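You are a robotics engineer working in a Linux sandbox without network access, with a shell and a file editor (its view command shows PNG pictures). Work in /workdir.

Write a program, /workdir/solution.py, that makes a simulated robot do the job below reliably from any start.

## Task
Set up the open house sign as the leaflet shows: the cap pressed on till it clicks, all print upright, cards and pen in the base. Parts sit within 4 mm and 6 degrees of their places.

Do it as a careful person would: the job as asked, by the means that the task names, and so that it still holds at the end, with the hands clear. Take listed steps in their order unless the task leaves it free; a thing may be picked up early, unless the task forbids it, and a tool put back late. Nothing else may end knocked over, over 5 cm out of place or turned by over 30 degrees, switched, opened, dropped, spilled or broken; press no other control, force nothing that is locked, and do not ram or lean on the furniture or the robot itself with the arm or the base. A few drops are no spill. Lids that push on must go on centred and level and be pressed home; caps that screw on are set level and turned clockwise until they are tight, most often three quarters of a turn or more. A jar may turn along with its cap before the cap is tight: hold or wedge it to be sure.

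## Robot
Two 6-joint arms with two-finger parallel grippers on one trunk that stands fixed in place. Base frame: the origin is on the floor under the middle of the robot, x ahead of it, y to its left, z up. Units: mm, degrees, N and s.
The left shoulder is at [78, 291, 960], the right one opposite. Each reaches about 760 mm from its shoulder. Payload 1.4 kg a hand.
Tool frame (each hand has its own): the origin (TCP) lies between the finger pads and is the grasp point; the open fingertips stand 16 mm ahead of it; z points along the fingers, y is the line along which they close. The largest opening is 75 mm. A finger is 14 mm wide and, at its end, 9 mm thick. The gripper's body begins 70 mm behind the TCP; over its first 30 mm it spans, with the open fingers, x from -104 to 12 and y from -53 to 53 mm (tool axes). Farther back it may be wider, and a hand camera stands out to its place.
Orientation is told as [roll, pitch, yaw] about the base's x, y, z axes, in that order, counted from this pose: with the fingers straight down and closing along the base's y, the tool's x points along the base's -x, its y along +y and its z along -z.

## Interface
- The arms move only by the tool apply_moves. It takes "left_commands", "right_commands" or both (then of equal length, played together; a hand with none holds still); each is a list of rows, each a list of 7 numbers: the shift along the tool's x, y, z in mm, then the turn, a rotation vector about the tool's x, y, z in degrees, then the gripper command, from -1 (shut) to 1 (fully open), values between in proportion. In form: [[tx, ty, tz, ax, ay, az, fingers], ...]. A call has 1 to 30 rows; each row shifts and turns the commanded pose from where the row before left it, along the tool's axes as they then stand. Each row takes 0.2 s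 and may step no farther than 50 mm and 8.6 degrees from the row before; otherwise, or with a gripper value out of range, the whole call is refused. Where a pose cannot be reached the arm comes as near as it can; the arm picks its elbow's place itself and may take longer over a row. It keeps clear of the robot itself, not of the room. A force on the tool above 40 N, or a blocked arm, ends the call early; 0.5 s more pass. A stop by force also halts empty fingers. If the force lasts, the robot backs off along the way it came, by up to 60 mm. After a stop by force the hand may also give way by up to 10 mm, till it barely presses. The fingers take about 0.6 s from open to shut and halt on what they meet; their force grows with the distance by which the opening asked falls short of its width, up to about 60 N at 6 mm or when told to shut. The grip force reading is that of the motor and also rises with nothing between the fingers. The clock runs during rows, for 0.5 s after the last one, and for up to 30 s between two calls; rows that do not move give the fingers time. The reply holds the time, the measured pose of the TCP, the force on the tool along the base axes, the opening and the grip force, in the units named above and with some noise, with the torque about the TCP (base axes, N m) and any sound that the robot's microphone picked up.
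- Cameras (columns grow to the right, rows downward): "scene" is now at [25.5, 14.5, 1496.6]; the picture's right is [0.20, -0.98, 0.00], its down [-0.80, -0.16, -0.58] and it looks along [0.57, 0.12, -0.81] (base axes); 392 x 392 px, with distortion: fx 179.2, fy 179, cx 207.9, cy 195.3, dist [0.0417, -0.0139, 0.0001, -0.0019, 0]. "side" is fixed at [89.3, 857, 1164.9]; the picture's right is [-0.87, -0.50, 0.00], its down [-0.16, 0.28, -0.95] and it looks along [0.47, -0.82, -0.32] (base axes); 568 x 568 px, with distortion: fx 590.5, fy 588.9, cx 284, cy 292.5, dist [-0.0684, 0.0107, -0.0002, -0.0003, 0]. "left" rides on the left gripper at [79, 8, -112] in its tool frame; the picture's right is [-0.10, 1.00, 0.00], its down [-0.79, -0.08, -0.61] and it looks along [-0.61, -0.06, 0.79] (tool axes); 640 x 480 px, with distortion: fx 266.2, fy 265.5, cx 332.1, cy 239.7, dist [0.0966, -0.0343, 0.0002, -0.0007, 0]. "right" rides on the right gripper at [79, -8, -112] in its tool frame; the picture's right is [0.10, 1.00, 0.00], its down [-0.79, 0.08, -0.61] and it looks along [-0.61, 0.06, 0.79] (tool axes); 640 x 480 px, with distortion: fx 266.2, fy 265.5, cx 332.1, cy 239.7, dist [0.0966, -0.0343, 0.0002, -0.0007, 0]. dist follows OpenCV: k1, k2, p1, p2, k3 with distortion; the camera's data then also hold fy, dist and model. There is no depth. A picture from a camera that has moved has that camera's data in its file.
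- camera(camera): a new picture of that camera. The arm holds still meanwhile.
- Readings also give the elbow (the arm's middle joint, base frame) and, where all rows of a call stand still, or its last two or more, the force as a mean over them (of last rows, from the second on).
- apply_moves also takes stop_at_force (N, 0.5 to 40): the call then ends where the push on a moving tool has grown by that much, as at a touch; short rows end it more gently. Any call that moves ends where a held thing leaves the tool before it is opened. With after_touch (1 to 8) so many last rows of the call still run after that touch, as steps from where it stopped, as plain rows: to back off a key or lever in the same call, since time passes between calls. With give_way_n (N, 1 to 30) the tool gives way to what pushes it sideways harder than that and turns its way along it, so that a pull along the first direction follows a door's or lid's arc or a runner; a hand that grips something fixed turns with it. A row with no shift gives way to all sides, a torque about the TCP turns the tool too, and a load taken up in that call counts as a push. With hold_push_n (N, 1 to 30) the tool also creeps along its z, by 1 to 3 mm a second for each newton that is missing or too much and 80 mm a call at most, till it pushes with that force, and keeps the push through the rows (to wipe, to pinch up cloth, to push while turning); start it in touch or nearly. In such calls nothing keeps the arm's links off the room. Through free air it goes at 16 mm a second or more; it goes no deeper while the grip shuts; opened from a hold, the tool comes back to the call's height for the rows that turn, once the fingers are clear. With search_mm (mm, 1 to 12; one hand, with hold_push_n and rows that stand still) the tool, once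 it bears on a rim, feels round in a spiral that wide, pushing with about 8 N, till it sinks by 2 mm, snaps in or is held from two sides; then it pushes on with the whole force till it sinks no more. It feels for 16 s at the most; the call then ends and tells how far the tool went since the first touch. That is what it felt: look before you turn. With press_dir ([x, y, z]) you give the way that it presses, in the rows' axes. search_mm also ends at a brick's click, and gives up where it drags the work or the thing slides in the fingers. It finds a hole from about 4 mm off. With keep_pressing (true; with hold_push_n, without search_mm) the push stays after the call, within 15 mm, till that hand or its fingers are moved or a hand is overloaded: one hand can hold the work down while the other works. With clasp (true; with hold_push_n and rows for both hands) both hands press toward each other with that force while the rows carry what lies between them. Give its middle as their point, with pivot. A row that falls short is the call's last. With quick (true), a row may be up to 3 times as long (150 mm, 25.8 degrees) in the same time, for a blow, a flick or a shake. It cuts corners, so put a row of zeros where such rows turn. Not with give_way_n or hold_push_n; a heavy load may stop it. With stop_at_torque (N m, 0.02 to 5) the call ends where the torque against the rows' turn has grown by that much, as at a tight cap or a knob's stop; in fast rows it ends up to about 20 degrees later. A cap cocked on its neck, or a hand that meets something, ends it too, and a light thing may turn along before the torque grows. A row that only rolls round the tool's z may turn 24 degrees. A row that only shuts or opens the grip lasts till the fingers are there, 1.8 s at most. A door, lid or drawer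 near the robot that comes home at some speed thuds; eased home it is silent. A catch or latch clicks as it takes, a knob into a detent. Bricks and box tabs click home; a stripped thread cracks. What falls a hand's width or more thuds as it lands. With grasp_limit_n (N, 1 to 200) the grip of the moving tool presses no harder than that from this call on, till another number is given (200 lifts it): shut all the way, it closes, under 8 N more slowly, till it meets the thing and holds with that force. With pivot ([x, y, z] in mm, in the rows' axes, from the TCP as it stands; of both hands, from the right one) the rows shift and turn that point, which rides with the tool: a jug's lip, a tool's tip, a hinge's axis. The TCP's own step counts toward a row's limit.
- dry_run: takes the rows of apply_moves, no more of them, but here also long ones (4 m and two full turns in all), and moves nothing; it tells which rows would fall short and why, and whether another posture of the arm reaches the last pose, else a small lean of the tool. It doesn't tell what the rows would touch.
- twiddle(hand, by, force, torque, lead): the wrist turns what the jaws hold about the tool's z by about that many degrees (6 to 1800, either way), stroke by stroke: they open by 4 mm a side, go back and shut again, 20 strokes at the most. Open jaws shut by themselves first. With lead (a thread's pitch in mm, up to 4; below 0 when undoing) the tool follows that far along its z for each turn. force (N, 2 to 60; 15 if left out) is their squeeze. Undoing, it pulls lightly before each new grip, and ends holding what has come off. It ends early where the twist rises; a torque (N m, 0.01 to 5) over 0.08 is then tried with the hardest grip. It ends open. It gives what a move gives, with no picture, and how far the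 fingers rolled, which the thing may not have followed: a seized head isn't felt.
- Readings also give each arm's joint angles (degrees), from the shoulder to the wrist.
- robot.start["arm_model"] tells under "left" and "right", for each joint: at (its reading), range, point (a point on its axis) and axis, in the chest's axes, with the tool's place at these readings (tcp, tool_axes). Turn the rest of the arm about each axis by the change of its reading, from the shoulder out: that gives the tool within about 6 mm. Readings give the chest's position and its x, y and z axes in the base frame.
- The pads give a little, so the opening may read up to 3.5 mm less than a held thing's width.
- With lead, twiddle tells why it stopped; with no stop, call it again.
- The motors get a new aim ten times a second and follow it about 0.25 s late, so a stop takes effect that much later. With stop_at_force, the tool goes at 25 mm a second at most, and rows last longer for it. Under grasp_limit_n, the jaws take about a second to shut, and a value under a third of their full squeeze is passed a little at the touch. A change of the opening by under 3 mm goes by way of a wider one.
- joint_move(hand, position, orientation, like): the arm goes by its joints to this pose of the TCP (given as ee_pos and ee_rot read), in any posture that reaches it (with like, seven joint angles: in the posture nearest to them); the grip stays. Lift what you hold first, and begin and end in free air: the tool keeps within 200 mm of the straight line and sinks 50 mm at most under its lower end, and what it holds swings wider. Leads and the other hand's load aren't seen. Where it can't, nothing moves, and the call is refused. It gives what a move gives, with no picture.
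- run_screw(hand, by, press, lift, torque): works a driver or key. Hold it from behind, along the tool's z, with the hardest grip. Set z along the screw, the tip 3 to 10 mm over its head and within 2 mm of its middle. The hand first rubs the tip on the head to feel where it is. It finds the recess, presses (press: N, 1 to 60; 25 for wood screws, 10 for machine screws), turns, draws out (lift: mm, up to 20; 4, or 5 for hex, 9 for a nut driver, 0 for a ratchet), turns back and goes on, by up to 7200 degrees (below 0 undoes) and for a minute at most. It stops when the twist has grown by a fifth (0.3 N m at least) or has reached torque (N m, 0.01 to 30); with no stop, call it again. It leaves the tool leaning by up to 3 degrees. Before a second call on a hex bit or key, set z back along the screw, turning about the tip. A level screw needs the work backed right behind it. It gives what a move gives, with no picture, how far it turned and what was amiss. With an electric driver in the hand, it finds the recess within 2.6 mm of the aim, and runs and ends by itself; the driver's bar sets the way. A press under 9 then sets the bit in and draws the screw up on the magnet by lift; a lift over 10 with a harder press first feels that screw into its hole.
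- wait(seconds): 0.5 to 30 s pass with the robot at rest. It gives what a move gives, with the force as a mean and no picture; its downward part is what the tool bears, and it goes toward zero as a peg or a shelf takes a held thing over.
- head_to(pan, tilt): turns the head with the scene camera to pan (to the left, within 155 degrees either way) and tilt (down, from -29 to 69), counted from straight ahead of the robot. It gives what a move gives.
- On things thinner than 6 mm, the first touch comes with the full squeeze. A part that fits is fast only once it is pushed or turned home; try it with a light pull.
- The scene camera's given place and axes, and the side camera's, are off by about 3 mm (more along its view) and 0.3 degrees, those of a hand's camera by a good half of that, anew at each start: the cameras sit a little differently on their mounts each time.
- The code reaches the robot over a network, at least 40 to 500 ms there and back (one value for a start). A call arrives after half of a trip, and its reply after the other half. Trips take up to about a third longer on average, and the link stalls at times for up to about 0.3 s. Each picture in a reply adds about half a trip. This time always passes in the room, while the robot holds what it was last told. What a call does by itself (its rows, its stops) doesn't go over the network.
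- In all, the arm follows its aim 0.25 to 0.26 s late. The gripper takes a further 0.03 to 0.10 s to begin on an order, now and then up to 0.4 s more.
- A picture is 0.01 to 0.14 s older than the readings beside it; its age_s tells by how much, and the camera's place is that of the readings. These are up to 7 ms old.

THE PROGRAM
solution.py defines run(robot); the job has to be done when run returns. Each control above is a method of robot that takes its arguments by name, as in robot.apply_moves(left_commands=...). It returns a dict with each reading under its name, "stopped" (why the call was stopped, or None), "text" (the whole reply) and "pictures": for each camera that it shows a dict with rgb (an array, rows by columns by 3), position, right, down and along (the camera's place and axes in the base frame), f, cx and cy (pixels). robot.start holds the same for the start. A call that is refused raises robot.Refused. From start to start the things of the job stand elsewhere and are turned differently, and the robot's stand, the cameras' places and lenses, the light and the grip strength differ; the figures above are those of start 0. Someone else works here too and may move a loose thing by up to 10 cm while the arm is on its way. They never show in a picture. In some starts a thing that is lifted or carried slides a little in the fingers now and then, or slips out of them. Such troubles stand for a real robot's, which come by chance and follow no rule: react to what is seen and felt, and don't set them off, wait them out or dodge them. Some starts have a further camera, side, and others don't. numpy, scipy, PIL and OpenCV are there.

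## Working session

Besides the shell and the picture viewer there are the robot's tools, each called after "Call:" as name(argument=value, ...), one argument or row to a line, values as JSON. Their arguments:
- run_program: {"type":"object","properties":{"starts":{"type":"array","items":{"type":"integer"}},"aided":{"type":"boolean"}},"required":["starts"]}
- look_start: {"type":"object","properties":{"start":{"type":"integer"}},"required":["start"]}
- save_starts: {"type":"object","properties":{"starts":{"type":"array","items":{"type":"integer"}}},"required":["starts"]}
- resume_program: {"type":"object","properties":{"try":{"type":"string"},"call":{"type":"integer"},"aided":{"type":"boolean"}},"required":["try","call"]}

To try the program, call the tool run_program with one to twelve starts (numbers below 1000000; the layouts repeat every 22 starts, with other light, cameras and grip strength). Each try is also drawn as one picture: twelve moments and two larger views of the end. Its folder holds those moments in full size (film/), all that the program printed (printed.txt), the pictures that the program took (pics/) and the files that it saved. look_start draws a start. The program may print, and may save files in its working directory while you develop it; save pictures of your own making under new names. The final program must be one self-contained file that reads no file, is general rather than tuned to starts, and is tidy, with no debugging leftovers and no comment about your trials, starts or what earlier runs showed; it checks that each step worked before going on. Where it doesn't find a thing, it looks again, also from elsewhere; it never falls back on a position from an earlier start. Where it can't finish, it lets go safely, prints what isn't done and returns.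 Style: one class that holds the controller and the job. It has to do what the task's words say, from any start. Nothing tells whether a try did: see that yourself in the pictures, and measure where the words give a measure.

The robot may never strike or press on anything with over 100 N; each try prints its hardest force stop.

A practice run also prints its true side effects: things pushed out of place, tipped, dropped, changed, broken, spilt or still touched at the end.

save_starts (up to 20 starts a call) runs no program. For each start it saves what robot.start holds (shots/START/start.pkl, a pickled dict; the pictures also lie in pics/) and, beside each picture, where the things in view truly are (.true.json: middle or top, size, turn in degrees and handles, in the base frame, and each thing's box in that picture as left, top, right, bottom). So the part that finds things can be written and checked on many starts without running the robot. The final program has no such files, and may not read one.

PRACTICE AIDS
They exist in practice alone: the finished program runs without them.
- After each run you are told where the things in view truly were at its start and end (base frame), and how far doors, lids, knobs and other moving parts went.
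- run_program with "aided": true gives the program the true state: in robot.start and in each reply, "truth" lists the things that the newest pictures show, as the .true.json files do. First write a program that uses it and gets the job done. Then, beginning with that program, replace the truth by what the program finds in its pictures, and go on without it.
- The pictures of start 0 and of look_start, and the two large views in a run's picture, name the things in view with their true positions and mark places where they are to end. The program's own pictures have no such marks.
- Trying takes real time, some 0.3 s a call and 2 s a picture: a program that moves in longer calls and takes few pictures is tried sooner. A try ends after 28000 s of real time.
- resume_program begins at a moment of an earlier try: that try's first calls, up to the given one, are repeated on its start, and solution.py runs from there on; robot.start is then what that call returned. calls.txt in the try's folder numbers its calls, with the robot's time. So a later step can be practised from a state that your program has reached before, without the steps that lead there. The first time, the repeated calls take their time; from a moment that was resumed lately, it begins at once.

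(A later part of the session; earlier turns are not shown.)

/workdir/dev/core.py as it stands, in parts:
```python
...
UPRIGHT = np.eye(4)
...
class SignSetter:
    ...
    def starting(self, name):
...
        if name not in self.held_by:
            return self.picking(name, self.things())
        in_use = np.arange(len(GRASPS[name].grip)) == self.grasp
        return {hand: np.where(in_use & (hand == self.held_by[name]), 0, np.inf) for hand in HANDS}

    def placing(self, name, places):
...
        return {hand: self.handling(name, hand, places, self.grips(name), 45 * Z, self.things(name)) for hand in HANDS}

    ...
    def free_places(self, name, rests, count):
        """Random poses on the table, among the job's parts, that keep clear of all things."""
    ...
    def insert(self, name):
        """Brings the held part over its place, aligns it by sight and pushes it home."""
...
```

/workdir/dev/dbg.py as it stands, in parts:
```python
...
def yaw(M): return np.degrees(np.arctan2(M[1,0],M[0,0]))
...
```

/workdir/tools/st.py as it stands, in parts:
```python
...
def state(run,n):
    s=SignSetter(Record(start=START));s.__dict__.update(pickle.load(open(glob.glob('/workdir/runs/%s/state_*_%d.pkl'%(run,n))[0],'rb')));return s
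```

```bash
cd /workdir; cat src/f_plan.py
```

```text
    # ------------------------------------------------------------ planning

    def effort(self, hand, tools, openings, things):
        """What each series of tool poses costs; infinitely much if one is out of reach or touches something."""
        q, room = self.joints_for(hand, tools)
        room, cost = room.min(-1), np.full(tools.shape[:-3], np.inf)
        reached = np.flatnonzero(room > 3)
        for some in np.array_split(reached, len(reached) // 500 + 1) if len(reached) else []:
            some = np.unravel_index(some, cost.shape)
            centres, radii = arm_balls(hand, *chain(hand, q[some])[1:])
            width = np.broadcast_to(openings, cost.shape)[some][:, None]
            gap = np.minimum(self.gap(*placed_balls(tools[some], width), things), self.gap(centres, radii + 8, things)).min(-1)
            swing = np.sin(np.radians(q[some][..., 4])).min(-1)
            cost[some] = np.where(gap > 1, 10 / room[some] + 4 / gap.clip(1) + .5 / swing, np.inf)
        return cost

    def handling(self, name, hand, poses, grips, way_out, things, among=True):
        """The cost of each grasp for a part at each pose that leaves or arrives along way_out."""
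        grasps = GRASPS[name]
        among = np.broadcast_to(among, len(grips))
        tools = poses[:, None] @ grips[among]
        series = np.stack([tools, tools @ shift(-40 * Z), shift(way_out) @ tools], -3)
        cost = np.full((len(poses), len(grips)), np.inf)
        cost[:, among] = self.effort(hand, series, grasps.opening[among], things)
        return cost

    def grips(self, name):
        """The part's grasps as poses of the tool; the one in use is given as it truly is."""
        grips = GRASPS[name].grip.copy()
        if name in self.held_by:
            grips[self.grasp] = inverse(self.pose[name])
        return grips

    def picking(self, name, things):
        """For each hand, the cost of picking the part up with each grasp."""
        grasps, others = GRASPS[name], {key: pose for key, pose in things.items() if key != name}
        return {hand: grasps.cost + self.handling(name, hand, things[name][None], grasps.reach, 45 * Z, others)[0]
                for hand in HANDS}

    def starting(self, name):
        """For each hand, the cost of beginning with each grasp; a held part allows only the one in use."""
        if name not in self.held_by:
            return self.picking(name, self.things())
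        in_use = np.arange(len(GRASPS[name].grip)) == self.grasp
        return {hand: np.where(in_use & (hand == self.held_by[name]), 0, np.inf) for hand in HANDS}

    def placing(self, name, places):
        """For each hand, the cost of setting the part down at each of the places with each grasp."""
        return {hand: self.handling(name, hand, places, self.grips(name), 45 * Z, self.things(name)) for hand in HANDS}

    def joining(self, name, things):
        """For each hand, the cost of putting the part in its place, by symmetric turn and grasp."""
        join, others = JOINS[name], {key: pose for key, pose in things.items() if key != name}
        way_out = things[join.on][:3, :3] @ join.out * (join.depth + 20)
        return {hand: self.handling(name, hand, things[join.on] @ join.let_go @ join.turns, self.grips(name), way_out, others)
                for hand in HANDS}

    def mark_area(self):
        """The part of the table that is known to be usable: where the job's own things lie."""
        corners = np.vstack([carry(pose, SHAPES[name].corners) for name, pose in self.things('leaflet').items()])[:, :2]
        self.area = corners.min(0), corners.max(0)

    def free_places(self, name, rests, count):
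        """Random poses on the table, among the job's parts, that keep clear of all things."""
        spots = self.rng.uniform(*self.area, (40 * count, 2))
        poses = shift(np.c_[spots, np.full(len(spots), TABLE)]) @ turn(Z, self.rng.uniform(0, 360, len(spots)))
        poses = poses @ np.array(rests)[self.rng.integers(0, len(rests), len(spots))]
        points = carry(poses, SHAPES[name].points)
        free = ((points[..., :2] > self.area[0]) & (points[..., :2] < self.area[1])).all((1, 2))
        for other, pose in self.things(name).items():
            free[free] = box_distance(carry(inverse(pose), points[free]), SHAPES[other].boxes).min(1) > 20
        return poses[free][:count]

    def both_hold(self, name):
        """For each two grasps of a part, what it costs for both hands to hold it so at once."""
        grasps = GRASPS[name]
        centres, radii = placed_balls(self.grips(name), grasps.opening)
        gaps = np.array([(np.linalg.norm(own[:, None] - centres[:, None], axis=-1) - radii[:, None] - radii).min((1, 2))
                         for own in centres])
        return np.where(gaps > 5, 8 / gaps.clip(5), np.inf)

    def first_move(self, name, starts, ends):
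        """The cheapest way from a start to an end, each a cost by hand and grasp.

        Returns the hand and grasp to start with and how that hand passes the part on: None if it goes
        straight to the end, else the pose of the part and the other hand's grasp, or None for the table.
        """
        grasps, grips, things = GRASPS[name], self.grips(name), self.things(name)
        worth, moves = dict(ends), {hand: [None] * len(grasps.grip) for hand in HANDS}
        for passes in range(4):
            hand = min(HANDS, key=lambda h: (starts[h] + worth[h]).min())
            grasp = (starts[hand] + worth[hand]).argmin()
            if np.isfinite(starts[hand][grasp] + worth[hand][grasp]):
                return hand, grasp, moves[hand][grasp]
            if passes == 0:
                air = shift(self.rng.uniform((330, -170, 890), (560, 170, 1080), (500, 3)))
                air[:, :3, :3] = Rotation.random(len(air), random_state=self.rng).as_matrix()
                if name == 'panel':
                    air[:, :3, :3] = turn(Z, self.rng.uniform(0, 360, len(air)))[:, :3, :3]
                air = air @ shift(-SHAPES[name].centre)
                air = air[self.gap(carry(air, SHAPES[name].points), 0, things) > 40]
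                table = self.free_places(name, RESTS[name][:1], 150 * (name in ('post', 'arm', 'cap')))
                both = self.both_hold(name)
            known = {h: np.isfinite(worth[h]) for h in HANDS}
            wanted = {h: np.isfinite(starts[h]) if passes == 0 else ~known[h] for h in HANDS}
            taking = {h: self.handling(name, h, air, grips, 0 * Z, things, known[h]) + worth[h] for h in HANDS}
            lifting = np.hstack([self.handling(name, h, table, grips, 45 * Z, things, known[h]) + worth[h]
                                 for h in HANDS]).min(1)
            for h in HANDS:
                giving = self.handling(name, h, air, grips, 0 * Z, things, wanted[h])
                laying = self.handling(name, h, table, grips, 45 * Z, things, wanted[h]) + lifting[:, None]
                worth[h] = worth[h].copy()
                for g in np.flatnonzero(wanted[h] & ~known[h]):
                    total = giving[:, g, None] + taking[OTHER[h]] + both[g] + grasps.cost
                    at, other = np.unravel_index(total.argmin(), total.shape)
                    worth[h][g], moves[h][g] = total[at, other], (air[at], other)
                    if len(table) and laying[:, g].min() < worth[h][g]:
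                        worth[h][g], moves[h][g] = laying[:, g].min(), (table[laying[:, g].argmin()], None)
        raise Setback('no way to bring it to its place')

    def outlook(self, base, bound=np.inf):
        """What the whole job would cost with the base at this pose."""
        things, total = dict(self.things(), base=base), 0
        for name, join in JOINS.items():
            picks, joins = self.picking(name, things), self.joining(name, things)
            direct = min((picks[hand] + joins[hand].min(0)).min() for hand in HANDS)
            passed_on = min(min(cost.min() for cost in picks.values()), 20) + min(cost.min() for cost in joins.values()) + 8
            self.note_outlook(name, direct, passed_on)
            total += min(direct, passed_on)
            if total > bound:
                return np.inf
            things[name] = things[join.on] @ join.seat
        return total

    def better_places(self):
        """The places by which to take the base, one grasp each, if the job gains more than that costs."""
        best, bound = [], np.inf if self.held_by else self.outlook(self.pose['base'])
        if bound < EASY_JOB:
            return best
        places = self.free_places('base', [UPRIGHT], 600)
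        cost = np.hstack(list(self.placing('base', places).values())) + 1
        price = (np.hstack(list(self.starting('base').values())) + cost).min(1) + 4
        ways = [[place] for place in places]
        for _ in range(2 * bool(ways)):
            taken_at = price[:, None] + cost
            offers, vias = taken_at.min(0) + cost, taken_at.argmin(0)
            ways = [ways[vias[offer.argmin()]] + way[-1:] if offer.min() < old else way
                    for offer, old, way in zip(offers, price, ways)]
            price = np.minimum(price, offers.min(1))
        facing_first = sorted(np.flatnonzero(np.isfinite(price)), key=lambda i: places[i, 1, 0] > -.1)
        for i in facing_first[:150]:
            total = price[i] + self.outlook(places[i], bound - price[i])
            if total < bound:
                best, bound = ways[i], total
        return best

    def note_outlook(self, *a):
        pass
```

```bash
cd /workdir; cat src/g_work.py
```

```text
    # ------------------------------------------------------------ watching the work

    def lookouts(self, hand, point, offsets, others=None):
        """Of camera poses at these offsets from the point, those in free reach; the fingers leave the point in view."""
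        count = len(offsets)
        ray = np.c_[self.rng.uniform((-.5, -.55), (.5, -.1), (count, 2)), np.ones(count)]
        lenses = frame(point + offsets, -offsets, self.rng.normal(size=(count, 3))) @ inverse(frame(0 * Z, ray, X))
        q, room = self.joints_for(hand, lenses @ inverse(self.cameras[hand]['mount']))
        usable = np.flatnonzero(room > 5)[:700]
        usable = usable[self.clearance(hand, q[usable], others) > 28]
        return lenses[usable], q[usable], abs(q[usable] - self.q[hand]) @ SWEEP

    def go_to_one(self, hand, goals):
        """Goes to the first of these joint angles to which there is a free way. Returns whether there was one."""
        way = next(filter(None, (self.route(hand, q) for q in goals)), [])
        with contextlib.suppress(Setback):
            for via in way:
                self.glide(hand, via)
        return bool(way)

    def overlook(self, hand, point, slant):
        """Takes this hand to where it looks down on a point of the table, from so far beside it. Returns whether it did."""
        offsets = slant + self.rng.normal(size=(12000, 3)) * (70, 70, 45) + 350 * Z
        lenses, q, way = self.lookouts(hand, point, offsets)
        local = carry(inverse(lenses), point)
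        cost = (np.linalg.norm(lenses[:, :3, 3] - point - slant - 350 * Z, axis=1) + way / 3
                + 300 * np.linalg.norm(local[:, :2] / local[:, 2:] - (0, -.35), axis=1) + 100 * lenses[:, :3, 1] @ unit(slant))
        return self.go_to_one(hand, q[np.argsort(cost)[:4]])

    def watch(self, hand, name, other, point, others):
        """Takes this free hand to where it best sees how two things lie to each other, clear of the other arm at others."""
        picture, self.opening[hand] = self.cameras[hand], OPEN
        offsets = unit(self.rng.normal(size=(6000, 3))) * np.exp(self.rng.uniform(4.8, 6.1, (6000, 1)))
        offsets[:, 2] = abs(offsets[:, 2])
        lenses, q, way = self.lookouts(hand, point, offsets, others)
        distance = np.linalg.norm(lenses[:, :3, 3] - point, axis=1)
        firmness, found = np.linalg.inv(self.doubt(name, other, point) + 1e-9 * np.eye(6)), []
        for i in np.argsort(distance + .7 * way + self.rng.uniform(0, 160, len(way)))[:60]:
            noise = 0
            for each in (name, other):
                pose, blinds = self.where(each), self.blinds(each, **{hand: lenses[i] @ inverse(picture['mount'])})
                samples = edge_samples(picture, lenses[i], SHAPES[each], pose, blinds)
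                slope = np.einsum('ni,nik->nk', samples.normal, samples.slope) @ adjoint(inverse(pose) @ shift(point))
                noise = noise + np.linalg.inv(slope.T * trust(samples) @ slope + np.diag(spread(30, 30) ** -2))
            found.append((self.vagueness(name, np.linalg.inv(firmness + np.linalg.inv(noise))) * (1 + way[i] / 1000), i))
        self.go_to_one(hand, [q[i] for _, i in sorted(found)[:4]])

    def may_have_slid(self, name, share=1.):
        hand = self.held_by[name]
        angles = (5, 8, 5) if name == 'panel' else (.7, 5, .7)
        self.loosen([name], self.tool(hand) @ shift(8 * Z), spread((3, .2, 3), angles) * share)

    def may_have_moved(self, name, share=1.):
        if name in self.held_by:
            self.may_have_slid(name, share)
        elif name in self.sign:
            self.loosen(self.sign, self.middle('base'), spread((2, 2, .1), (.05, .05, 1)) * share)
            self.may_have_rocked(share)
        else:
            self.loosen([name], self.middle(name), spread((4, 4, .2), (.2, .2, 2)) * share)

    def may_have_rocked(self, share=1.):
        """Each part of the sign has some play in its join, and takes along those that it bears."""
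        for name in self.sign[1:]:
            about = self.where(name) @ shift(JOINS[name].mouth + 12 * Z * (name != 'panel'))
            self.loosen(self.with_borne(name), about, spread(.2, JOINS[name].play) * share)

    # ------------------------------------------------------------ handling

    def grips_it(self, hand, name, grasp):
        """Whether the fingers' opening is that of this grasp."""
        return self.width[hand] > .5 and -4.5 < self.width[hand] - GRASPS[name].width[grasp] < 2.5

    def confirm(self, name, *cameras):
        """Makes sure by sight of where a part is; if it has shifted, it is sought round there."""
        for share in (0, 3):
            self.may_have_moved(name, share)
            qualities = [self.look(camera, name)['quality'][name] for camera in cameras]
            if max(qualities) > GOOD_FIT or max(qualities) == 0:
                return
        raise Setback('it is not where it was')

    def take(self, name, hand, grasp):
        """Grips a part that lies somewhere or is in the other hand, and frees it."""
        grasps, giver = GRASPS[name], self.held_by.get(name)

        def goal(back):
            return self.where(name) @ (grasps.grip if giver else grasps.reach)[grasp] @ shift(-back * Z)

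        self.opening[hand] = grasps.opening[grasp]
        self.travel(hand, self.joints_for(hand, goal(40), True)[0])
        self.may_have_moved(name)
        for back in (20, 0):
            self.confirm(name, *filter(None, (hand, giver)))
            self.slide(hand, goal(back), 5)
        self.look(hand, name)
        self.settle(hand, goal(0), 12 * Z, (goal(0), spread(2, 5)), -goal(0)[:3, 2])
        if self.gap(*placed_balls(goal(0), self.opening[hand]), {}) < 3:     # the fingertips feel for the table
            self.slide(hand, shift(-5 * Z) @ self.tool(hand), 2, learn=False)
        stood, seen = self.where(name), twist_of(inverse(goal(0)) @ self.tool(hand))
        self.grip(hand, 0)
        if not self.grips_it(hand, name, grasp):
            self.grip(hand, grasps.opening[grasp])
            self.slide(hand, goal(40))
            raise Setback('the grip missed')
        if giver:
            self.grip(giver, grasps.opening[self.grasp])
        self.grasp = grasp
        self.put(name, inverse(grasps.grip[grasp] @ motion(seen * (1, 0, 1, 0, 1, 0))), spread(.5, 1), hand)
        self.may_have_slid(name, .6)
        if giver:
            self.slide(giver, self.tool(giver) @ shift(-40 * Z))
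        else:
            lifted = shift(45 * Z) @ self.tool(hand)
            if name == 'strip' and stood[2, 2] > .9:
                self.draw_out(hand, stood)
            self.slide(hand, lifted, 5)
        self.confirm(name, hand)

    def draw_out(self, hand, stood):
        """Frees the strip from its holder's narrow slot, in which it jams unless it is upright.

        Where the arm cannot hold it upright, it draws the holder a little nearer.
        """
        drags = shift(np.outer(range(0, 36, 5), unit((SHOULDER[hand] - stood[:3, 3]) * (1, 1, 0))))
        in_slot = STANDS['strip'][1]
        for lean in (-1.5, -5, 2, -8):
            upright = stood @ turn(X, lean) @ inverse(self.pose['strip'])
            room = self.joints_for(hand, shift(24 * Z) @ drags @ upright)[1]
            drag = drags[np.minimum(room, 1).argmax()]
            self.slide(hand, drag @ upright, 3, learn=False)
            self.slide(hand, shift(24 * Z) @ drag @ upright, 3, learn=False)
            self.put('holder', drag @ stood @ in_slot, 0)
            picture = self.look(hand, 'strip')
            fits = [align(picture, self.lens(picture), SHAPES['holder'], pose, np.diag(spread(4, 3) ** 2),
                          self.blinds('holder'), self.rng)
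                    for pose in (self.pose['holder'], self.where('strip') @ in_slot)]
            fit = max(fits, key=lambda fit: fit.quality if fit else 0)
            fit and self.note_track('holder', (fit.quality, carry(fit.pose, -28 * Y)[2] - TABLE, lean, np.linalg.norm(drag[:3, 3])))
            if not fit or fit.quality < GOOD_FIT or (fit.pose @ inverse(in_slot))[2, 3] < stood[2, 3] + 10:
                return
        self.slide(hand, drag @ upright, 3, learn=False)
        self.release('strip', drag @ stood, spread(3, 2))
        raise Setback('it sticks in its holder')

    def release(self, name, pose, sigma):
        """Opens the fingers and draws them back; the part stays at the pose."""
        hand = self.held_by[name]
        self.grip(hand, GRASPS[name].opening[self.grasp])
        self.put(name, pose, sigma)
        self.slide(hand, self.tool(hand) @ shift(-40 * Z), 5)

    def carry_to(self, name, pose):
        hand = self.held_by[name]
        self.travel(hand, self.joints_for(hand, pose @ inverse(self.pose[name]), True)[0])
        self.may_have_slid(name)
        self.confirm(name, hand)

    def lay(self, name, pose):
        """Sets the held part down on the table."""
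        hand = self.held_by[name]
        self.carry_to(name, shift(45 * Z) @ pose)
        self.slide(hand, shift(12 * Z) @ pose @ inverse(self.pose[name]), 4, learn=False)
        with contextlib.suppress(Setback):     # meeting the table may stop the move
            self.slide(hand, shift(-3 * Z) @ pose @ inverse(self.pose[name]), 4, learn=False)
        self.release(name, level(name, self.where(name), pose), spread((3, 3, .2), (.05, .05, 2)))
        self.look(hand, name)

    def offset(self, name, pose):
        """Where the part's mouth is, seen from this pose of it in its join: along the way out, and across it."""
        join = JOINS[name]
        miss = carry(inverse(self.where(join.on)) @ self.where(name), join.mouth) - carry(pose, join.mouth)
        return miss @ join.out, miss - (miss @ join.out) * join.out

    def insert(self, name):
        """Brings the held part over its place, aligns it by sight and pushes it home."""
        hand, join = self.held_by[name], JOINS[name]
        helper = OTHER[hand]
        self.relabel(name, inverse(join.turns[self.joining(name, self.things())[hand][:, self.grasp].argmin()]))

        def pose_at(out):
            return self.where(join.on) @ shift(join.out * out) @ join.let_go

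        def tool_at(out):
            return pose_at(out) @ inverse(self.pose[name])

        self.may_have_moved(join.on)
        self.carry_to(name, pose_at(join.depth + 20))
        way = self.joints_for(hand, np.array([tool_at(join.depth + 20), tool_at(0), tool_at(0) @ shift(-40 * Z)]))[0]
        for _ in range(3):
            point = carry(pose_at(join.depth), join.mouth)
            self.watch(helper, name, join.on, point, list(way))
            self.look(helper, join.on, name)
            doubt = self.vagueness(name, self.doubt(name, join.on, point))
            if doubt < 2.5:
                self.slide(hand, tool_at(join.depth + 7), 5)
            if doubt < .65:
                break
        if doubt > 2.5:
            raise Setback('its place is not to be seen')
        for _ in range(4):
            for _ in range(3):
                self.look(hand, join.on, name)
                self.look(helper, join.on, name)
                target = self.target(name, join.depth + 3)
                if np.linalg.norm(self.miss(hand, *target[:3])[0]) < 1.2:
                    break
                self.settle(hand, *target)
            self.push_home(name)
            self.may_have_moved(join.on, .5)
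            self.may_have_slid(name, .5)
            self.look(hand, join.on, name)
            self.look(helper, join.on, name)
            along, across = self.offset(name, join.let_go)
            if self.clicked or along < join.enough and np.linalg.norm(across) < (10 if join.on == 'base' else 4.5):
                break
            self.slide(hand, tool_at(join.depth + 7), 4, learn=False)
            self.may_have_moved(join.on, .5)
        else:
            self.slide(hand, tool_at(join.depth + 25), 5)
            raise Setback('it does not go in')
        self.release(name, self.where(join.on) @ join.seat, spread(1.5, 1.5))
        self.sign.append(name)
        self.may_have_rocked()
        if not any([self.sees(camera, name) for camera in (hand, helper)]):
            self.check(name)

    def check(self, name):
        """Makes sure that a part of the sign sits in its place."""
        if not self.shows(name):
            raise Setback('it is not in its place')

    def target(self, name, out):
        """What nudge needs to bring the held part to so far out from where it is let go."""
        join = JOINS[name]
        parent = self.where(join.on)
        return (parent @ shift(join.out * out) @ join.let_go @ inverse(self.pose[name]), carry(self.pose[name], join.mouth),
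                (parent, join.tolerance), parent[:3, :3] @ join.out)

    def push_home(self, name):
        """Goes in step by step; where the part sticks, pushes harder and shakes it."""
        hand, join = self.held_by[name], JOINS[name]
        force, along, self.clicked = -1, self.offset(name, join.let_go)[0], False
        while force <= join.push:
            goal, mouth, tolerance, out = self.target(name, max(along - 7, -2))
            if force <= 0:
                self.nudge(hand, goal, mouth, tolerance, out)
            else:
                angles = np.arange(20) * np.pi / 4
                circle = np.c_[np.cos(angles), np.sin(angles)] * np.sin(angles / 5)[:, None] * 1.5
                shaken = self.joints_for(hand, shift(circle @ frame(0 * Z, out, X)[:3, :2].T) @ goal, True)[0]
                torque = -force * out @ jacobian(hand, self.q[hand], carry(self.tool(hand), mouth))[:3] / 1000
                self.drive(hand, np.vstack([self.line(hand, goal, 2), shaken]), learn=False,
                           extra=np.degrees(torque / STIFFNESS))
            self.note_push(name, force)
            before, along = along, self.offset(name, join.let_go)[0]
            stuck = before - along < 3
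            if self.clicked or name != 'cap' and along < (join.enough - 1 if stuck else 1):
                break
            force = force + (1 if force < 0 else 2) if stuck else -1

    def note_push(self, name, force):
        pass

    def place_base(self):
        """Sets the base where the arms can build the sign on it."""
        for place in self.better_places():
            if not self.held_by:
                starts, ends = self.starting('base'), self.placing('base', place[None])
                self.take('base', *self.first_move('base', starts, {hand: ends[hand][0] for hand in HANDS})[:2])
            self.lay('base', place)
        if self.held_by:
            self.set_aside('base')

    def bring(self, name):
        """Takes a part to its place in the sign, by as many grasps as it takes."""
        for _ in range(8):
            ends = {hand: cost.min(0) for hand, cost in self.joining(name, self.things(name)).items()}
            hand, grasp, move = self.first_move(name, self.starting(name), ends)
            if name not in self.held_by:
                self.take(name, hand, grasp)
            elif move is None:
                return self.insert(name)
            elif move[1] is None:
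                self.lay(name, move[0])
            else:
                self.carry_to(name, move[0])
                self.take(name, OTHER[hand], move[1])
        raise Setback('too many grasps')
```

```bash
cd /workdir; cat src/h_run.py dev/dbg.py
```

```text
    # ------------------------------------------------------------ finding things

    def survey(self):
        """Pictures of the whole table from above, by each free hand in turn."""
        pictures = []
        for hand, spots in (('left', ((360, 180), (560, 180), (560, 450), (360, 480))),
                            ('right', ((360, -170), (560, -130), (540, 110), (370, 110)))):
            if not self.load_of(hand):
                self.park(OTHER[hand])
                for x, y in spots:
                    if self.overlook(hand, np.array([x, y, TABLE]), -X * (x - 120) / 2):
                        pictures.append(self.look(hand))
        return pictures

    def look_over(self, point, hands):
        """A picture of the table round a point, from a new side, by the first of the hands that gets there."""
        for hand in hands:
            if not self.load_of(hand):
                if np.linalg.norm(self.tool(OTHER[hand])[:2, 3] - point[:2]) < 280:
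                    self.park(OTHER[hand])
                slant = unit(SHOULDER[hand] * (1, 1, 0) - point * (1, 1, 0)) * 150
                if self.overlook(hand, np.r_[point[:2], TABLE], carry(turn(Z, self.rng.uniform(-60, 60)), slant)):
                    return [self.look(hand)]
        return []

    def find(self, name, pictures, rests):
        """Searches for a thing, and adds pictures from elsewhere till one match stands out."""
        for attempt in range(7):
            if pictures:
                self.prepare(pictures, *self.with_borne(name), *STANDS.get(name, ())[:1])
                match, rival = self.search(name, pictures, rests)
                if match.score > max(FOUND * (1.4 - .2 * min(attempt, 3)), 1.4 * rival.score):
                    return self.accept(name, match, pictures)
            if not pictures or attempt == 3:
                pictures += self.survey()
            else:
                point = carry((match, rival)[attempt % 4 == 1].pose, SHAPES[name].centre)
                pictures += self.look_over(point, HANDS[::1 if (point[1] > 0) == (attempt % 4 != 2) else -1])
        raise Setback('the %s is not to be found' % name)

    def find_everything(self):
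        """Ties the cameras together by the base, then finds the other things."""
        self.pose.clear()
        self.start_filter()
        self.read(self.robot.head_to(pan=12, tilt=52))
        pictures = self.survey()
        for hand in HANDS:
            for _ in range(4):
                if self.calibrate(hand, [picture for picture in pictures if picture['camera'] == hand]):
                    break
                pictures += self.look_over(self.pose['base'][:3, 3] if self.pose else np.array([480., 140, 0]), [hand])
            else:
                raise Setback('the base is not to be found')
        for hand in HANDS:
            self.park(hand)
        pictures.append(self.look('scene'))
        for name in list(AS_LAID_OUT)[1:]:
            self.find(name, pictures, RESTS.get(name, [AS_LAID_OUT[name]])[:1])
        self.prepare(pictures)
        self.mark_area()
        self.keep_out = SURROUNDINGS
        self.clutter = [(low, high) for low, high in clutter_boxes(pictures) if ((low + high)[:2] / 2 > self.area[0]).all()]

    def forget(self, name):
        """Gives up what is known of a thing and of those that it bears."""
        for each in self.with_borne(name):
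            self.pose.pop(each, None)
            self.held_by.pop(each, None)
        self.sign = [each for each in self.sign if each in self.pose or each == 'base']

    def find_again(self, name, pictures):
        """Searches for a part that is gone; the sign goes along with its base."""
        if name != 'base':
            self.forget(name)
        self.find(name, pictures, RESTS[name])

    def shows(self, name):
        """Goes to look at a part from near by. Returns whether it is where it is thought to be."""
        point = carry(self.where(name), SHAPES[name].centre)
        for hand in sorted(HANDS, key=lambda hand: np.linalg.norm(self.tool(hand)[:3, 3] - point)) * 2:
            self.may_have_moved(name, .5)
            if not self.load_of(hand):
                self.watch(hand, name, 'base' if name != 'base' else 'leaflet', point, None)
            if self.sees(hand, name):
                return True
        return False

    def take_stock(self):
        """After a setback: sees what the hands still hold, and finds whatever is no longer where it was."""
        for name, hand in list(self.held_by.items()):
            if not self.grips_it(hand, name, self.grasp):
                self.forget(name)
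        for hand in HANDS:
            if not self.load_of(hand):
                self.withdraw(hand)
        mishaps = self.mishaps[self.at_hand]
        for name in list(self.held_by):
            if mishaps % 3 == 0 or not self.shows(name):
                self.set_aside(name)
        if mishaps % 2 and all(name in self.pose for name in GRASPS) and self.shows('base') and self.shows(self.at_hand):
            return
        pictures = self.survey()
        for name in GRASPS:
            best = max([picture['quality'].get(name, 0) for picture in pictures] + [0])
            if name not in self.pose or best <= GOOD_FIT and (best or name == self.at_hand) and not self.shows(name):
                self.find_again(name, pictures)

    # ------------------------------------------------------------ the job

    def withdraw(self, hand):
        """Opens the hand a little and draws it back, if it is close to something."""
        self.grip(hand, min(self.width[hand] + 12, OPEN))
        tools = np.array([self.tool(hand), self.tool(hand) @ shift(-35 * Z), shift(35 * Z) @ self.tool(hand)])
        q, room = self.joints_for(hand, tools)
        gaps = np.where(room > 0, self.clearance(hand, q), -np.inf)
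        if gaps[0] < 15 and gaps.argmax():
            self.slide(hand, tools[gaps.argmax()], 5)

    def set_aside(self, name):
        """Lays a held part on a free spot of the table: in one of its rests, or else as it is held."""
        as_held = lying(name, shift(-self.where(name)[:3, 3]) @ self.where(name))
        for rests in (RESTS[name][name in STANDS:], [as_held]):
            places = self.free_places(name, rests, 300)
            cost = self.placing(name, places)[self.held_by[name]][:, self.grasp]
            if np.isfinite(cost).any():
                return self.lay(name, places[cost.argmin()])

    def work(self):
        """Does what is still to do."""
        if self.area is None:
            self.find_everything()
        if self.sign == ['base'] and self.held_by.keys() <= {'base'}:
            self.at_hand = 'base'
            self.place_base()
        for name in JOINS:
            if name not in self.sign:
                self.at_hand = name
                self.bring(name)
        for name in JOINS:
            self.at_hand = name
            self.check(name)
        self.at_hand = None

    def run(self):
        self.take_over()
        for attempt in range(16):
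            try:
                if attempt and self.area is not None:
                    self.take_stock()
                self.work()
                break
            except (Setback, self.robot.Refused) as setback:
                print('Setback with the %s: %s.' % (self.at_hand, setback))
                self.note_setback(setback)
                self.mishaps[self.at_hand] += 1
        self.finish()

    def note_setback(self, setback):
        pass

    def finish(self):
        """Lets go of everything, takes the hands aside and tells what is not done."""
        for name in list(self.held_by):
            with contextlib.suppress(Setback, self.robot.Refused):
                self.set_aside(name)
            if name in self.held_by:
                self.forget(name)
        for hand in HANDS:
            with contextlib.suppress(Setback, self.robot.Refused):
                self.withdraw(hand)
                self.park(hand)
        missing = [name for name in JOINS if name not in self.sign or name == self.at_hand]
        print('Not in place: %s.' % ', '.join(missing) if missing else 'The sign is set up.')


def run(robot):
    SignSetter(robot).run()
import sys,pickle,time,os
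sys.path.insert(0,'/workdir/dev')
from core import *
import core
np.set_printoptions(precision=1,suppress=True,linewidth=200)
NAMES={'sign base':('base',[0,0,19]),'sign post':('post',[0,0,127.5]),'sign arm':('arm',[82.5,-6,23]),'post cap':('cap',[0,0,18]),'sign panel':('panel',[0,0,69]),'open house strip':('strip',[0,0,21]),'business card pack':('cards',[0,0,25.5]),'pen':('pen',[0,0,67])}
def yaw(M): return np.degrees(np.arctan2(M[1,0],M[0,0]))
def overlay(s,p,lens=None,sc=1):
    im=cv2.resize(p['rgb'][...,::-1],None,fx=sc,fy=sc,interpolation=cv2.INTER_CUBIC).copy()
    lens=s.lens(p) if lens is None else lens
    for n,M in s.things().items():
        if not len(SHAPES[n].edges): continue
        e=edge_samples(p,lens,SHAPES[n],M,s.blinds(n))
        if not len(e.pixels): continue
        o,c=edge_offsets(p,e,1.5)
        for u,g in zip(e.pixels,(c>0)&(abs(o)<.7)):
            x,y=np.rint((u+.5)*sc-.5).astype(int); im[y,x]=(0,255,0) if g else (255,0,255)
            if sc>1: im[y:y+2,x:x+2]=im[y,x]
    return im[::-1,::-1] if p['camera']!='scene' else im
class Link:
    def __init__(s,r,log): s.r=r;s.n=0;s.log=log;s.start=r.start;s.Refused=getattr(r,'Refused',Exception);s.truth={};s.t=0;s.take(r.start)
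    def take(s,x):
        for t in x.get('truth') or []:
            if t['name'] in NAMES: s.truth[NAMES[t['name']][0]]=dict(t,n=s.n)
        s.t=x.get('time_s',s.t)
    def __getattr__(s,k):
        f=getattr(s.r,k)
        def g(**kw):
            s.n+=1;x=f(**kw);s.take(x)
            odd=[l for l in x['text'].split('\n') if 'allow a turn' not in l and not l.split(':')[0].startswith(('left_','right_','time_s','chest','head pan','truth','stops so far')) and l.strip()] if k!='camera' else []
            if odd or x.get('stopped'): s.log('REPLY',k,x.get('stopped'),[l[:200] for l in odd[:3]],x.get('heard'))
            return x
        return g
class Debug(SignSetter):
    def __init__(s,robot):
        s.file=open('log.txt','w');s.t0=time.time();s.cpu=time.process_time();os.makedirs('ov',exist_ok=True);s.robot=None
        super().__init__(Link(robot,s.log))
    def log(s,*a):
        print('[%d]'%(s.robot.n if s.robot else 0),*a,file=s.file,flush=True)
    def snapshot(s): return {k:v for k,v in s.__dict__.items() if k not in('robot','file','t0','cpu','before','cameras')}|{'cameras':{c:{k:(v if k!='rgb' else np.broadcast_to(np.uint8(0),v.shape)[...,:0]) for k,v in p.items() if k not in('light','colour','distance','maps','known','burnt','solids')} for c,p in s.cameras.items()}}
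    def save(s,tag): pickle.dump(s.snapshot(),open('state_%s_%d.pkl'%(tag,s.robot.n),'wb'));s.log('SAVED',tag)
    def load(s,path): s.__dict__.update(pickle.load(open(path,'rb')));s.robot.n=int(path[:-4].split('_')[-1])
    def retrail(s): s.trail={hand: np.array([[0, -.2, -.2, 0, 0, 0]] * 2) for hand in HANDS}
    def versus(s,n):
        t=s.robot.truth.get(n)
        if not t or n not in s.pose or t['n']<s.robot.n: return ''
        c=[v[1] for v in NAMES.values() if v[0]==n][0];M=s.where(n)
        return str(carry(M,c)-t['centre'])
    def true_rel(s,n):
        T=s.robot.truth
        if n not in T or 'base' not in T: return ''
        B=true_pose(T['base'])[1];c=[v[1] for v in NAMES.values() if v[0]==n][0];M=np.eye(4);k=n
        while k!='base': M=JOINS[k].seat@M;k=JOINS[k].on
        return 'TRUE %s yaw %d tilt %s'%(carry(inverse(B),T[n]['centre'])-carry(M,c),T[n]['yaw']-T['base']['yaw'],T[n]['tilt'])
    def snap(s,camera):
        s.before=pickle.dumps(s.snapshot_light());p=super().snap(camera)
        pickle.dump((s.before,{k:v for k,v in p.items() if k not in('light','colour','distance','rgb','burnt')}),open('ov/%03d.pkl'%s.robot.n,'wb'))
        cv2.imwrite('ov/%03d_raw.png'%s.robot.n,p['rgb'][...,::-1]);return p
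    def snapshot_light(s): return {k:v for k,v in s.snapshot().items() if k not in('before','reply')}
    def look(s,camera,*last):
        p=super().look(camera,*last)
        s.log('look',camera,' '.join('%s %.2f%s'%(n,q,s.versus(n)) for n,q in p['quality'].items() if n in last),'~',' '.join('%s %.2f'%(n[:3],q) for n,q in p['quality'].items() if q and n not in last))
        if len(last)==2 and last[1] in s.held_by:
            j=JOINS[last[1]];a,c=s.offset(last[1],j.let_go);s.log('   offset %.1f'%a,c,np.degrees(twist_of(inverse(s.where(j.on)@j.let_go)@s.where(last[1]))[3:]),'doubt %.2f'%s.vagueness(last[1],s.doubt(last[1],j.on,carry(s.where(last[1]),j.mouth))))
        return p
    def note_find(s,name,c):
        s.log('find',name,' '.join('%.2f(%d,%d,%d)'%(x.score,*carry(x.pose,SHAPES[name].centre)[:2],yaw(x.pose)) for x in sorted(c,key=lambda x:-x.score)[:8]))
    def settle(s,hand,goal,point,tol,away):
        n=s.robot.n;super().settle(hand,goal,point,tol,away)
        if s.robot.n>n: s.log('settle',hand,s.robot.n-n,'miss',s.miss(hand,goal,point,tol)[0])
    def note_push(s,name,force):
        h=s.held_by[name];j=JOINS[name];a,c=s.offset(name,j.let_go)
        s.log('push',name,'F',force,'along %.1f'%a,c,np.degrees(twist_of(inverse(s.where(j.on)@j.let_go)@s.where(name))[3:]),'lag',s.lag(h))
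    def take(s,name,hand,grasp):
        s.log('TAKE',name,hand,grasp);super().take(name,hand,grasp)
        s.log('in hand',twist_of(inverse(GRASPS[name].grip[grasp])@inverse(s.pose[name]))/spread(1,1),'width',s.width[hand],'lag',s.lag(hand));s.save('took_'+name)
    def lay(s,name,pose):
        s.log('LAY',name,pose[:3,3],round(yaw(pose)));super().lay(name,pose)
    def insert(s,name):
        s.log('INSERT',name);super().insert(name);j=JOINS[name]
        s.log('inserted',name,s.true_rel(name),twist_of(inverse(s.where(j.on)@j.seat)@s.where(name))/spread(1,1))
    def watch(s,hand,name,other,point,others):
        super().watch(hand,name,other,point,others);s.log('watch',hand,'from',(s.tool(hand)@s.cameras[hand]['mount'])[:3,3]-point,'doubt %.2f'%s.vagueness(name,s.doubt(name,other,point)))
    def grip(s,hand,opening):
        super().grip(hand,opening);s.log('grip',hand,opening,'->',s.width[hand],s.reply[hand+'_grasp_force'])
    def route(s,hand,goal,over=False):
        t=time.time();w=super().route(hand,goal,over)
        if w is None or time.time()-t>2: s.log('route',hand,over,w and len(w),'%.1fs'%(time.time()-t))
        return w
    def note_setback(s,e):
        import traceback
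        s.log('SETBACK',s.at_hand,e,[f.name for f in traceback.extract_tb(e.__traceback__)][1:]);s.save('setback')
    def note_track(s,n,Q): s.log('tracked',n,' '.join('%.2f'%q for q in Q))
    def find_everything(s):
        super().find_everything();s.log('FOUND',*[n[:3]+s.versus_any(n) for n in GRASPS],np.array(s.clutter).round().tolist());s.save('found')
    def versus_any(s,n):
        t=s.robot.truth.get(n)
        return str((carry(s.where(n),[v[1] for v in NAMES.values() if v[0]==n][0])-t['centre']).round()) if t else ''
    def better_places(s):
        P=super().better_places();s.log('PLACE',s.where('base')[:2,3],round(yaw(s.where('base'))),'%.0f'%s.outlook(s.where('base')),*[x for p in P for x in ('->',p[:2,3],round(yaw(p)),'%.0f'%s.outlook(p))]);return P
    def place_base(s):
        super().place_base();s.log('DONE base');s.save('done_base')
    def bring(s,name):
        super().bring(name);s.log('DONE',name,'real %.0f sim %.0f'%(time.time()-s.t0,s.robot.t));s.save('done_'+name)
    def check(s,name):
        super().check(name);j=JOINS[name];s.log('CHECK',name,s.true_rel(name),twist_of(inverse(s.where(j.on)@j.seat)@s.where(name))/spread(1,1))
    def end(s): s.log('END real %.0f cpu %.0f sim %.0f'%(time.time()-s.t0,time.process_time()-s.cpu,s.robot.t))
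def true_pose(t):
    n,c=NAMES[t['name']];M=turn(Z,float(t['yaw']))@AS_LAID_OUT[n]
    return n,shift(np.r_[(t['centre']-carry(M,c))[:2],TABLE])@M
def place_by_truth(s,truth):
    for t in truth:
        if t['name'] in NAMES:
            n,M=true_pose(t)
            s.put(n,M,spread((8,8,.8),(1.5,1.5,2)) if n in STANDS else spread((8,8,.2),(.05,.05,2)))
            if n in STANDS: s.pose[STANDS[n][0]]=M@STANDS[n][1]
def go_on(s):
    keep=s.take_over;left=[1]
    def skip():
        if left[0]: left[0]-=1
        else: keep()
    s.take_over=skip;s.run()
Debug.go_on=go_on
_snap=Debug.snapshot
Debug.snapshot=lambda s:{k:v for k,v in _snap(s).items() if k!='take_over'}
```

```bash
cd /workdir; ls runs | tail -8; cat tools/s.sh tools/l.sh tools/st.py tools/ed.py tools/full.sh tools/res.sh tools/crop.py tools/ov.py tools/plan3.py; ls runs/027*115* | head -50
```

```text
023_start8
024_start8
025_start0
025_start6
026_start5
026_start9
027_start115
027_start119
#!/bin/sh
# short summary of runs
for r in "$@"; do echo "== $r"; grep -a "FOUND\|PLACE\|TAKE\|LAY\|SETBACK\|inserted\|CHECK\|REPLY\|END\|Error\|File \|DONE" /workdir/runs/$r/log.txt | grep -v "heard: snap" | cut -c1-210 | tail -${N:-60}; done
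#!/bin/sh
# l.sh run [pattern to drop]
grep -v "find \|SAVED\|^ *\^\|^ *~" /workdir/runs/$1/log.txt | sed 's/ ~.*//' | grep -v "look [a-z]* *$" | grep -v "${2:-zzzz}" | cut -c1-170
import os; os.environ['OMP_NUM_THREADS']='1'
import sys,glob;sys.path.insert(0,'/workdir/dev')
from dbg import *
START=pickle.load(open('/workdir/shots/0/start.pkl','rb'))
def at(run,n):
    """state before picture n, with the picture"""
    s=SignSetter(Record(start=START));cams=s.cameras
    b,p=pickle.load(open('/workdir/runs/%s/ov/%03d.pkl'%(run,n),'rb'));s.__dict__.update(pickle.loads(b))
    p['rgb']=cv2.imread('/workdir/runs/%s/ov/%03d_raw.png'%(run,n))[...,::-1].copy();return s,develop(p)
def state(run,n):
    s=SignSetter(Record(start=START));s.__dict__.update(pickle.load(open(glob.glob('/workdir/runs/%s/state_*_%d.pkl'%(run,n))[0],'rb')));return s
def sub(f,a,b,n=1):
    f=f if '/' in f else [x for x in __import__('glob').glob('src/%s_*.py'%f)][0]
    s=open(f).read(); assert s.count(a)>=1,(f,a); open(f,'w').write(s.replace(a,b,n))
#!/bin/sh
# self-contained logging build; $1 = class to run
cd /workdir; sh tools/build.sh
{ echo "import os; os.environ['OMP_NUM_THREADS']='1'"; cat dev/core.py; grep -v "^sys.path.insert\|^from core import\|^import core" dev/dbg.py; cat <<EOF
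def run(robot):
    import traceback
    s=${1:-Debug}(robot)
    try: s.run()
    except Exception: s.log(traceback.format_exc())
    finally: s.end()
EOF
} > solution.py
#!/bin/sh
# res.sh run statefile : solution.py that resumes from a saved state
cat > /workdir/solution.py <<EOT
import os; os.environ['OMP_NUM_THREADS']='1'
import sys,traceback; sys.path.insert(0,'/workdir/dev')
from dbg import *
def run(robot):
    s=Debug(robot)
    try:
        s.load('/workdir/runs/$1/$2'); ${3:-s.go_on()}
    except Exception: s.log(traceback.format_exc())
    finally: s.end()
EOT
import sys;sys.path.insert(0,'/workdir/tools')
from st import *
# crop.py run part half_px cols calls... : zoomed crops round a part with the model's edges
run,name,half,cols=sys.argv[1],sys.argv[2],int(sys.argv[3]),int(sys.argv[4]);t=[];S=1280//cols
for n in map(int,sys.argv[5:]):
    s,p=at(run,n);q=s.track(p,name);pt=carry(s.where(name),JOINS[name].mouth*.5+SHAPES[name].centre*.5 if name in JOINS else SHAPES[name].centre)
    u=project(p,s.lens(p),pt);sc=S/(2*half);A=np.array([[sc,0,S/2-u[0]*sc],[0,sc,S/2-u[1]*sc]])
    im=cv2.warpAffine(np.uint8(255*(p['rgb'][...,::-1]/255)**.7),A,(S,S),flags=cv2.INTER_CUBIC)
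    for k,M in s.things().items():
        if not len(SHAPES[k].edges): continue
        e=edge_samples(p,s.lens(p),SHAPES[k],M,s.blinds(k))
        if not len(e.pixels): continue
        o,c=edge_offsets(p,e,1.5)
        for v,g in zip(e.pixels@A[:,:2].T+A[:,2],(c>0)&(abs(o)<.7)): cv2.circle(im,tuple(np.rint(v).astype(int).tolist()),1,(0,255,0) if g else (255,0,255),-1)
    im=np.ascontiguousarray(im[::-1,::-1]) if p['camera']!='scene' else im
    cv2.putText(im,'%d %s %.2f'%(n,p['camera'],q),(4,18),0,.6,(0,255,255),2);t.append(im)
while len(t)%cols: t.append(t[0]*0)
cv2.imwrite('/workdir/view/a.png',np.vstack([np.hstack(t[i:i+cols]) for i in range(0,len(t),cols)]))
import sys;sys.path.insert(0,'/workdir/tools')
from st import *
# ov.py run cols calls... : whole pictures with the model's edges
run,cols=sys.argv[1],int(sys.argv[2]);t=[];W=1280//cols
for n in map(int,sys.argv[3:]):
    s,p=at(run,n)
    for k in GRASPS:
        if k in s.pose: s.track(p,k)
    im=cv2.resize(np.ascontiguousarray(overlay(s,p,sc=2 if cols==1 else 1)),(W,W*3//4),interpolation=cv2.INTER_AREA);cv2.putText(im,'%d %s'%(n,p['camera']),(4,18),0,.6,(0,255,255),2);t.append(im)
while len(t)%cols: t.append(t[0]*0)
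cv2.imwrite('/workdir/view/a.png',np.vstack([np.hstack(t[i:i+cols]) for i in range(0,len(t),cols)]))
import os; os.environ['OMP_NUM_THREADS']='1'
import sys,glob;sys.path.insert(0,'/workdir/dev')
from dbg import *
import json
def truth(n):
    out={}
    for k in (n,n+22):
        for f in glob.glob(f'/workdir/shots/{k}/pics/*.true.json'):
            d=json.load(open(f))
            for t in (d if isinstance(d,list) else d.get('things',d)): out.setdefault(t['name'],t)
        if len([1 for x in out if x in NAMES])==8: break
    return out
def make(n):
    st=pickle.load(open(f'/workdir/shots/{n}/start.pkl','rb'));s=SignSetter(Record(start=st))
    f='/workdir/runs/022_start%d/found.pkl'%(88+n if n>11 else 110+n)
    if os.path.exists(f): s.put('leaflet',pickle.load(open(f,'rb'))['pose']['leaflet'],0)
    else:
        P=[develop(s.register('scene',st['pictures']['scene']))];s.prepare(P);s.put('leaflet',s.search('leaflet',P,RESTS['leaflet'])[0].pose,0)
    for h in HANDS: s.aim[h]=s.q[h]=PARKED
    place_by_truth(s,truth(n).values());s.keep_out=SURROUNDINGS
    s.mark_area();return s
def chain_of(s,name,ends_of):
    txt='';starts=s.picking(name,s.things())
    try:
        for k in range(5):
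            h,g,m=s.first_move(name,starts,ends_of());txt+=h[0]+str(g)
            if m is None: break
            if m[1] is None: txt+='T';s.pose[name]=m[0];starts=s.picking(name,s.things())
            else: txt+='H';starts={k:np.full(len(GRASPS[name].grip),np.inf) for k in HANDS};starts[OTHER[h]][m[1]]=0
    except Setback: txt+='FAIL'
    return txt
if __name__=='__main__':
  for n in map(int,sys.argv[1:]):
    s=make(n);t=time.time();b=s.pose['base'];c0=s.outlook(b)
    out='%d %s %d %.0f'%(n,b[:2,3].round(),yaw(b),c0)
    for p in s.better_places():
        h,g,m=s.first_move('base',s.starting('base'),{h:c[0] for h,c in s.placing('base',p[None]).items()})
        out+=' -%s%d> %s %d %.0f '%(h[0],g,p[:2,3].round(),yaw(p),s.outlook(p));s.pose['base']=p
    out+=' (%.0fs)'%(time.time()-t);t=time.time()
    for name,j in JOINS.items():
        out+=' %s %s'%(name[:3],chain_of(s,name,lambda:{h:c.min(0) for h,c in s.joining(name,s.things(name)).items()}));s.pose[name]=s.pose[j.on]@j.seat
    print(out,'(%.0fs)'%(time.time()-t),flush=True)
calls.txt
film
film.png
log.txt
ov
pics
printed.txt
solution.py
state_done_arm_180.pkl
state_done_base_25.pkl
state_done_post_64.pkl
state_found_25.pkl
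state_setback_180.pkl
state_setback_189.pkl
state_setback_210.pkl
state_setback_217.pkl
state_setback_238.pkl
state_setback_245.pkl
state_setback_266.pkl
state_setback_272.pkl
state_setback_292.pkl
state_setback_299.pkl
state_setback_321.pkl
state_setback_327.pkl
state_setback_347.pkl
state_setback_354.pkl
state_setback_374.pkl
state_setback_71.pkl
state_took_arm_111.pkl
state_took_arm_128.pkl
state_took_arm_89.pkl
state_took_post_35.pkl
```

```bash
cd /workdir; N=40 sh tools/s.sh 027_start115 | head -60; cat > /tmp/a.py <<'E'
import sys;sys.path.insert(0,'/workdir/tools')
from st import *
s=state('027_start115',25);s.just_seen=set()
print(s.area,[ (n,s.pose[n][:3,3].round(),round(yaw(s.pose[n]))) for n in s.pose], s.clutter)
t=time.time();P=s.free_places('base',[UPRIGHT],600);print(len(P),time.time()-t)
st=s.starting('base');print({h:c.round(1) for h,c in st.items()})
c=s.placing('base',P);print({h:np.isfinite(x).any(1).sum() for h,x in c.items()})
E
python /tmp/a.py
```

```text
== 027_start115
[25] FOUND bas[ 6. -4. -4.] pos[ 3. -5. -0.] arm[ 7. -3. -2.] cap[ 4. -3. -0.] pan[ 3. -5.  0.] str[ 4. -3. -1.] car[ 5. -4. -3.] pen[ 5. -3.  1.] [[[548.0, 620.0, 740.0], [628.0, 692.0, 804.0]], [[636.0, 628.0
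[25] PLACE [576.4 178.2] -149 85
[25] DONE base
[25] TAKE post left 82
[64] inserted post TRUE [-0.2  0.7 -0.5] yaw 0 tilt 0 [-2.4 -0.7 -0.7 -0.4 -0.   0.2]
[64] DONE post real 164 sim 192
[64] TAKE arm left 14
[71] SETBACK arm the base has been moved ['work', 'bring', 'bring', 'take', 'take', 'travel', 'look', 'look', 'follow_base']
[78] TAKE arm left 14
[89] LAY arm [377.7  51.9 740. ] -83
[98] TAKE arm right 19
[113] TAKE arm left 38
[180] inserted arm TRUE [ 2.9 -0.4 -2. ] yaw 0 tilt 2 [ 1.7 -1.4  0.5  0.3  1.1  0.1]
[180] DONE arm real 452 sim 524
[180] SETBACK cap no way to bring it to its place ['work', 'bring', 'bring', 'first_move']
[181] REPLY apply_moves None ["left hand out of reach, approached as far as the arm can: row 1 (row 1: the arm can't take that pose from this posture; short by 0.0 mm and 3.0 degrees)"] None
[189] SETBACK cap no way to bring it to its place ['work', 'bring', 'bring', 'first_move']
[210] SETBACK cap no way to bring it to its place ['work', 'bring', 'bring', 'first_move']
[217] SETBACK cap no way to bring it to its place ['work', 'bring', 'bring', 'first_move']
[238] SETBACK cap no way to bring it to its place ['work', 'bring', 'bring', 'first_move']
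[245] SETBACK cap no way to bring it to its place ['work', 'bring', 'bring', 'first_move']
[266] SETBACK cap no way to bring it to its place ['work', 'bring', 'bring', 'first_move']
[272] SETBACK cap no way to bring it to its place ['work', 'bring', 'bring', 'first_move']
[292] SETBACK cap no way to bring it to its place ['work', 'bring', 'bring', 'first_move']
[299] SETBACK cap no way to bring it to its place ['work', 'bring', 'bring', 'first_move']
[321] SETBACK cap no way to bring it to its place ['work', 'bring', 'bring', 'first_move']
[327] SETBACK cap no way to bring it to its place ['work', 'bring', 'bring', 'first_move']
[347] SETBACK cap no way to bring it to its place ['work', 'bring', 'bring', 'first_move']
[354] SETBACK cap no way to bring it to its place ['work', 'bring', 'bring', 'first_move']
[374] SETBACK cap no way to bring it to its place ['work', 'bring', 'bring', 'first_move']
[377] END real 1093 cpu 370 sim 1262
(array([ 332.5, -231.4]), array([712.9, 477.2])) [('base', array([576., 178., 736.]), -149), ('panel', array([ 641., -101.,  746.]), -73), ('holder', array([ 615., -107.,  740.]), -72), ('leaflet', array([735.,  25., 739.]), -89), ('post', array([421., 329., 753.]), -93), ('arm', array([388., 335., 737.]), -92), ('cards', array([464., -18., 746.]), -63), ('strip', array([ 589., -115.,  745.]), -72), ('pen', array([ 335., -159.,  759.]), -117), ('pen rest', array([ 394., -189.,  740.]), -117), ('cap', array([424., 455., 740.]), 16)] [(array([548., 620., 740.]), array([628., 692., 804.])), (array([636., 628., 740.]), array([668., 684., 772.])), (array([804., 796., 740.]), array([852., 852., 784.]))]
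136 1.5741617679595947
{'left': array([inf, inf, inf, inf, inf, inf, inf, 1.8, 1. , 1. ]), 'right': array([inf, inf, inf, inf, inf, inf, inf, inf, inf, inf])}
{'left': np.int64(121), 'right': np.int64(9)}
```

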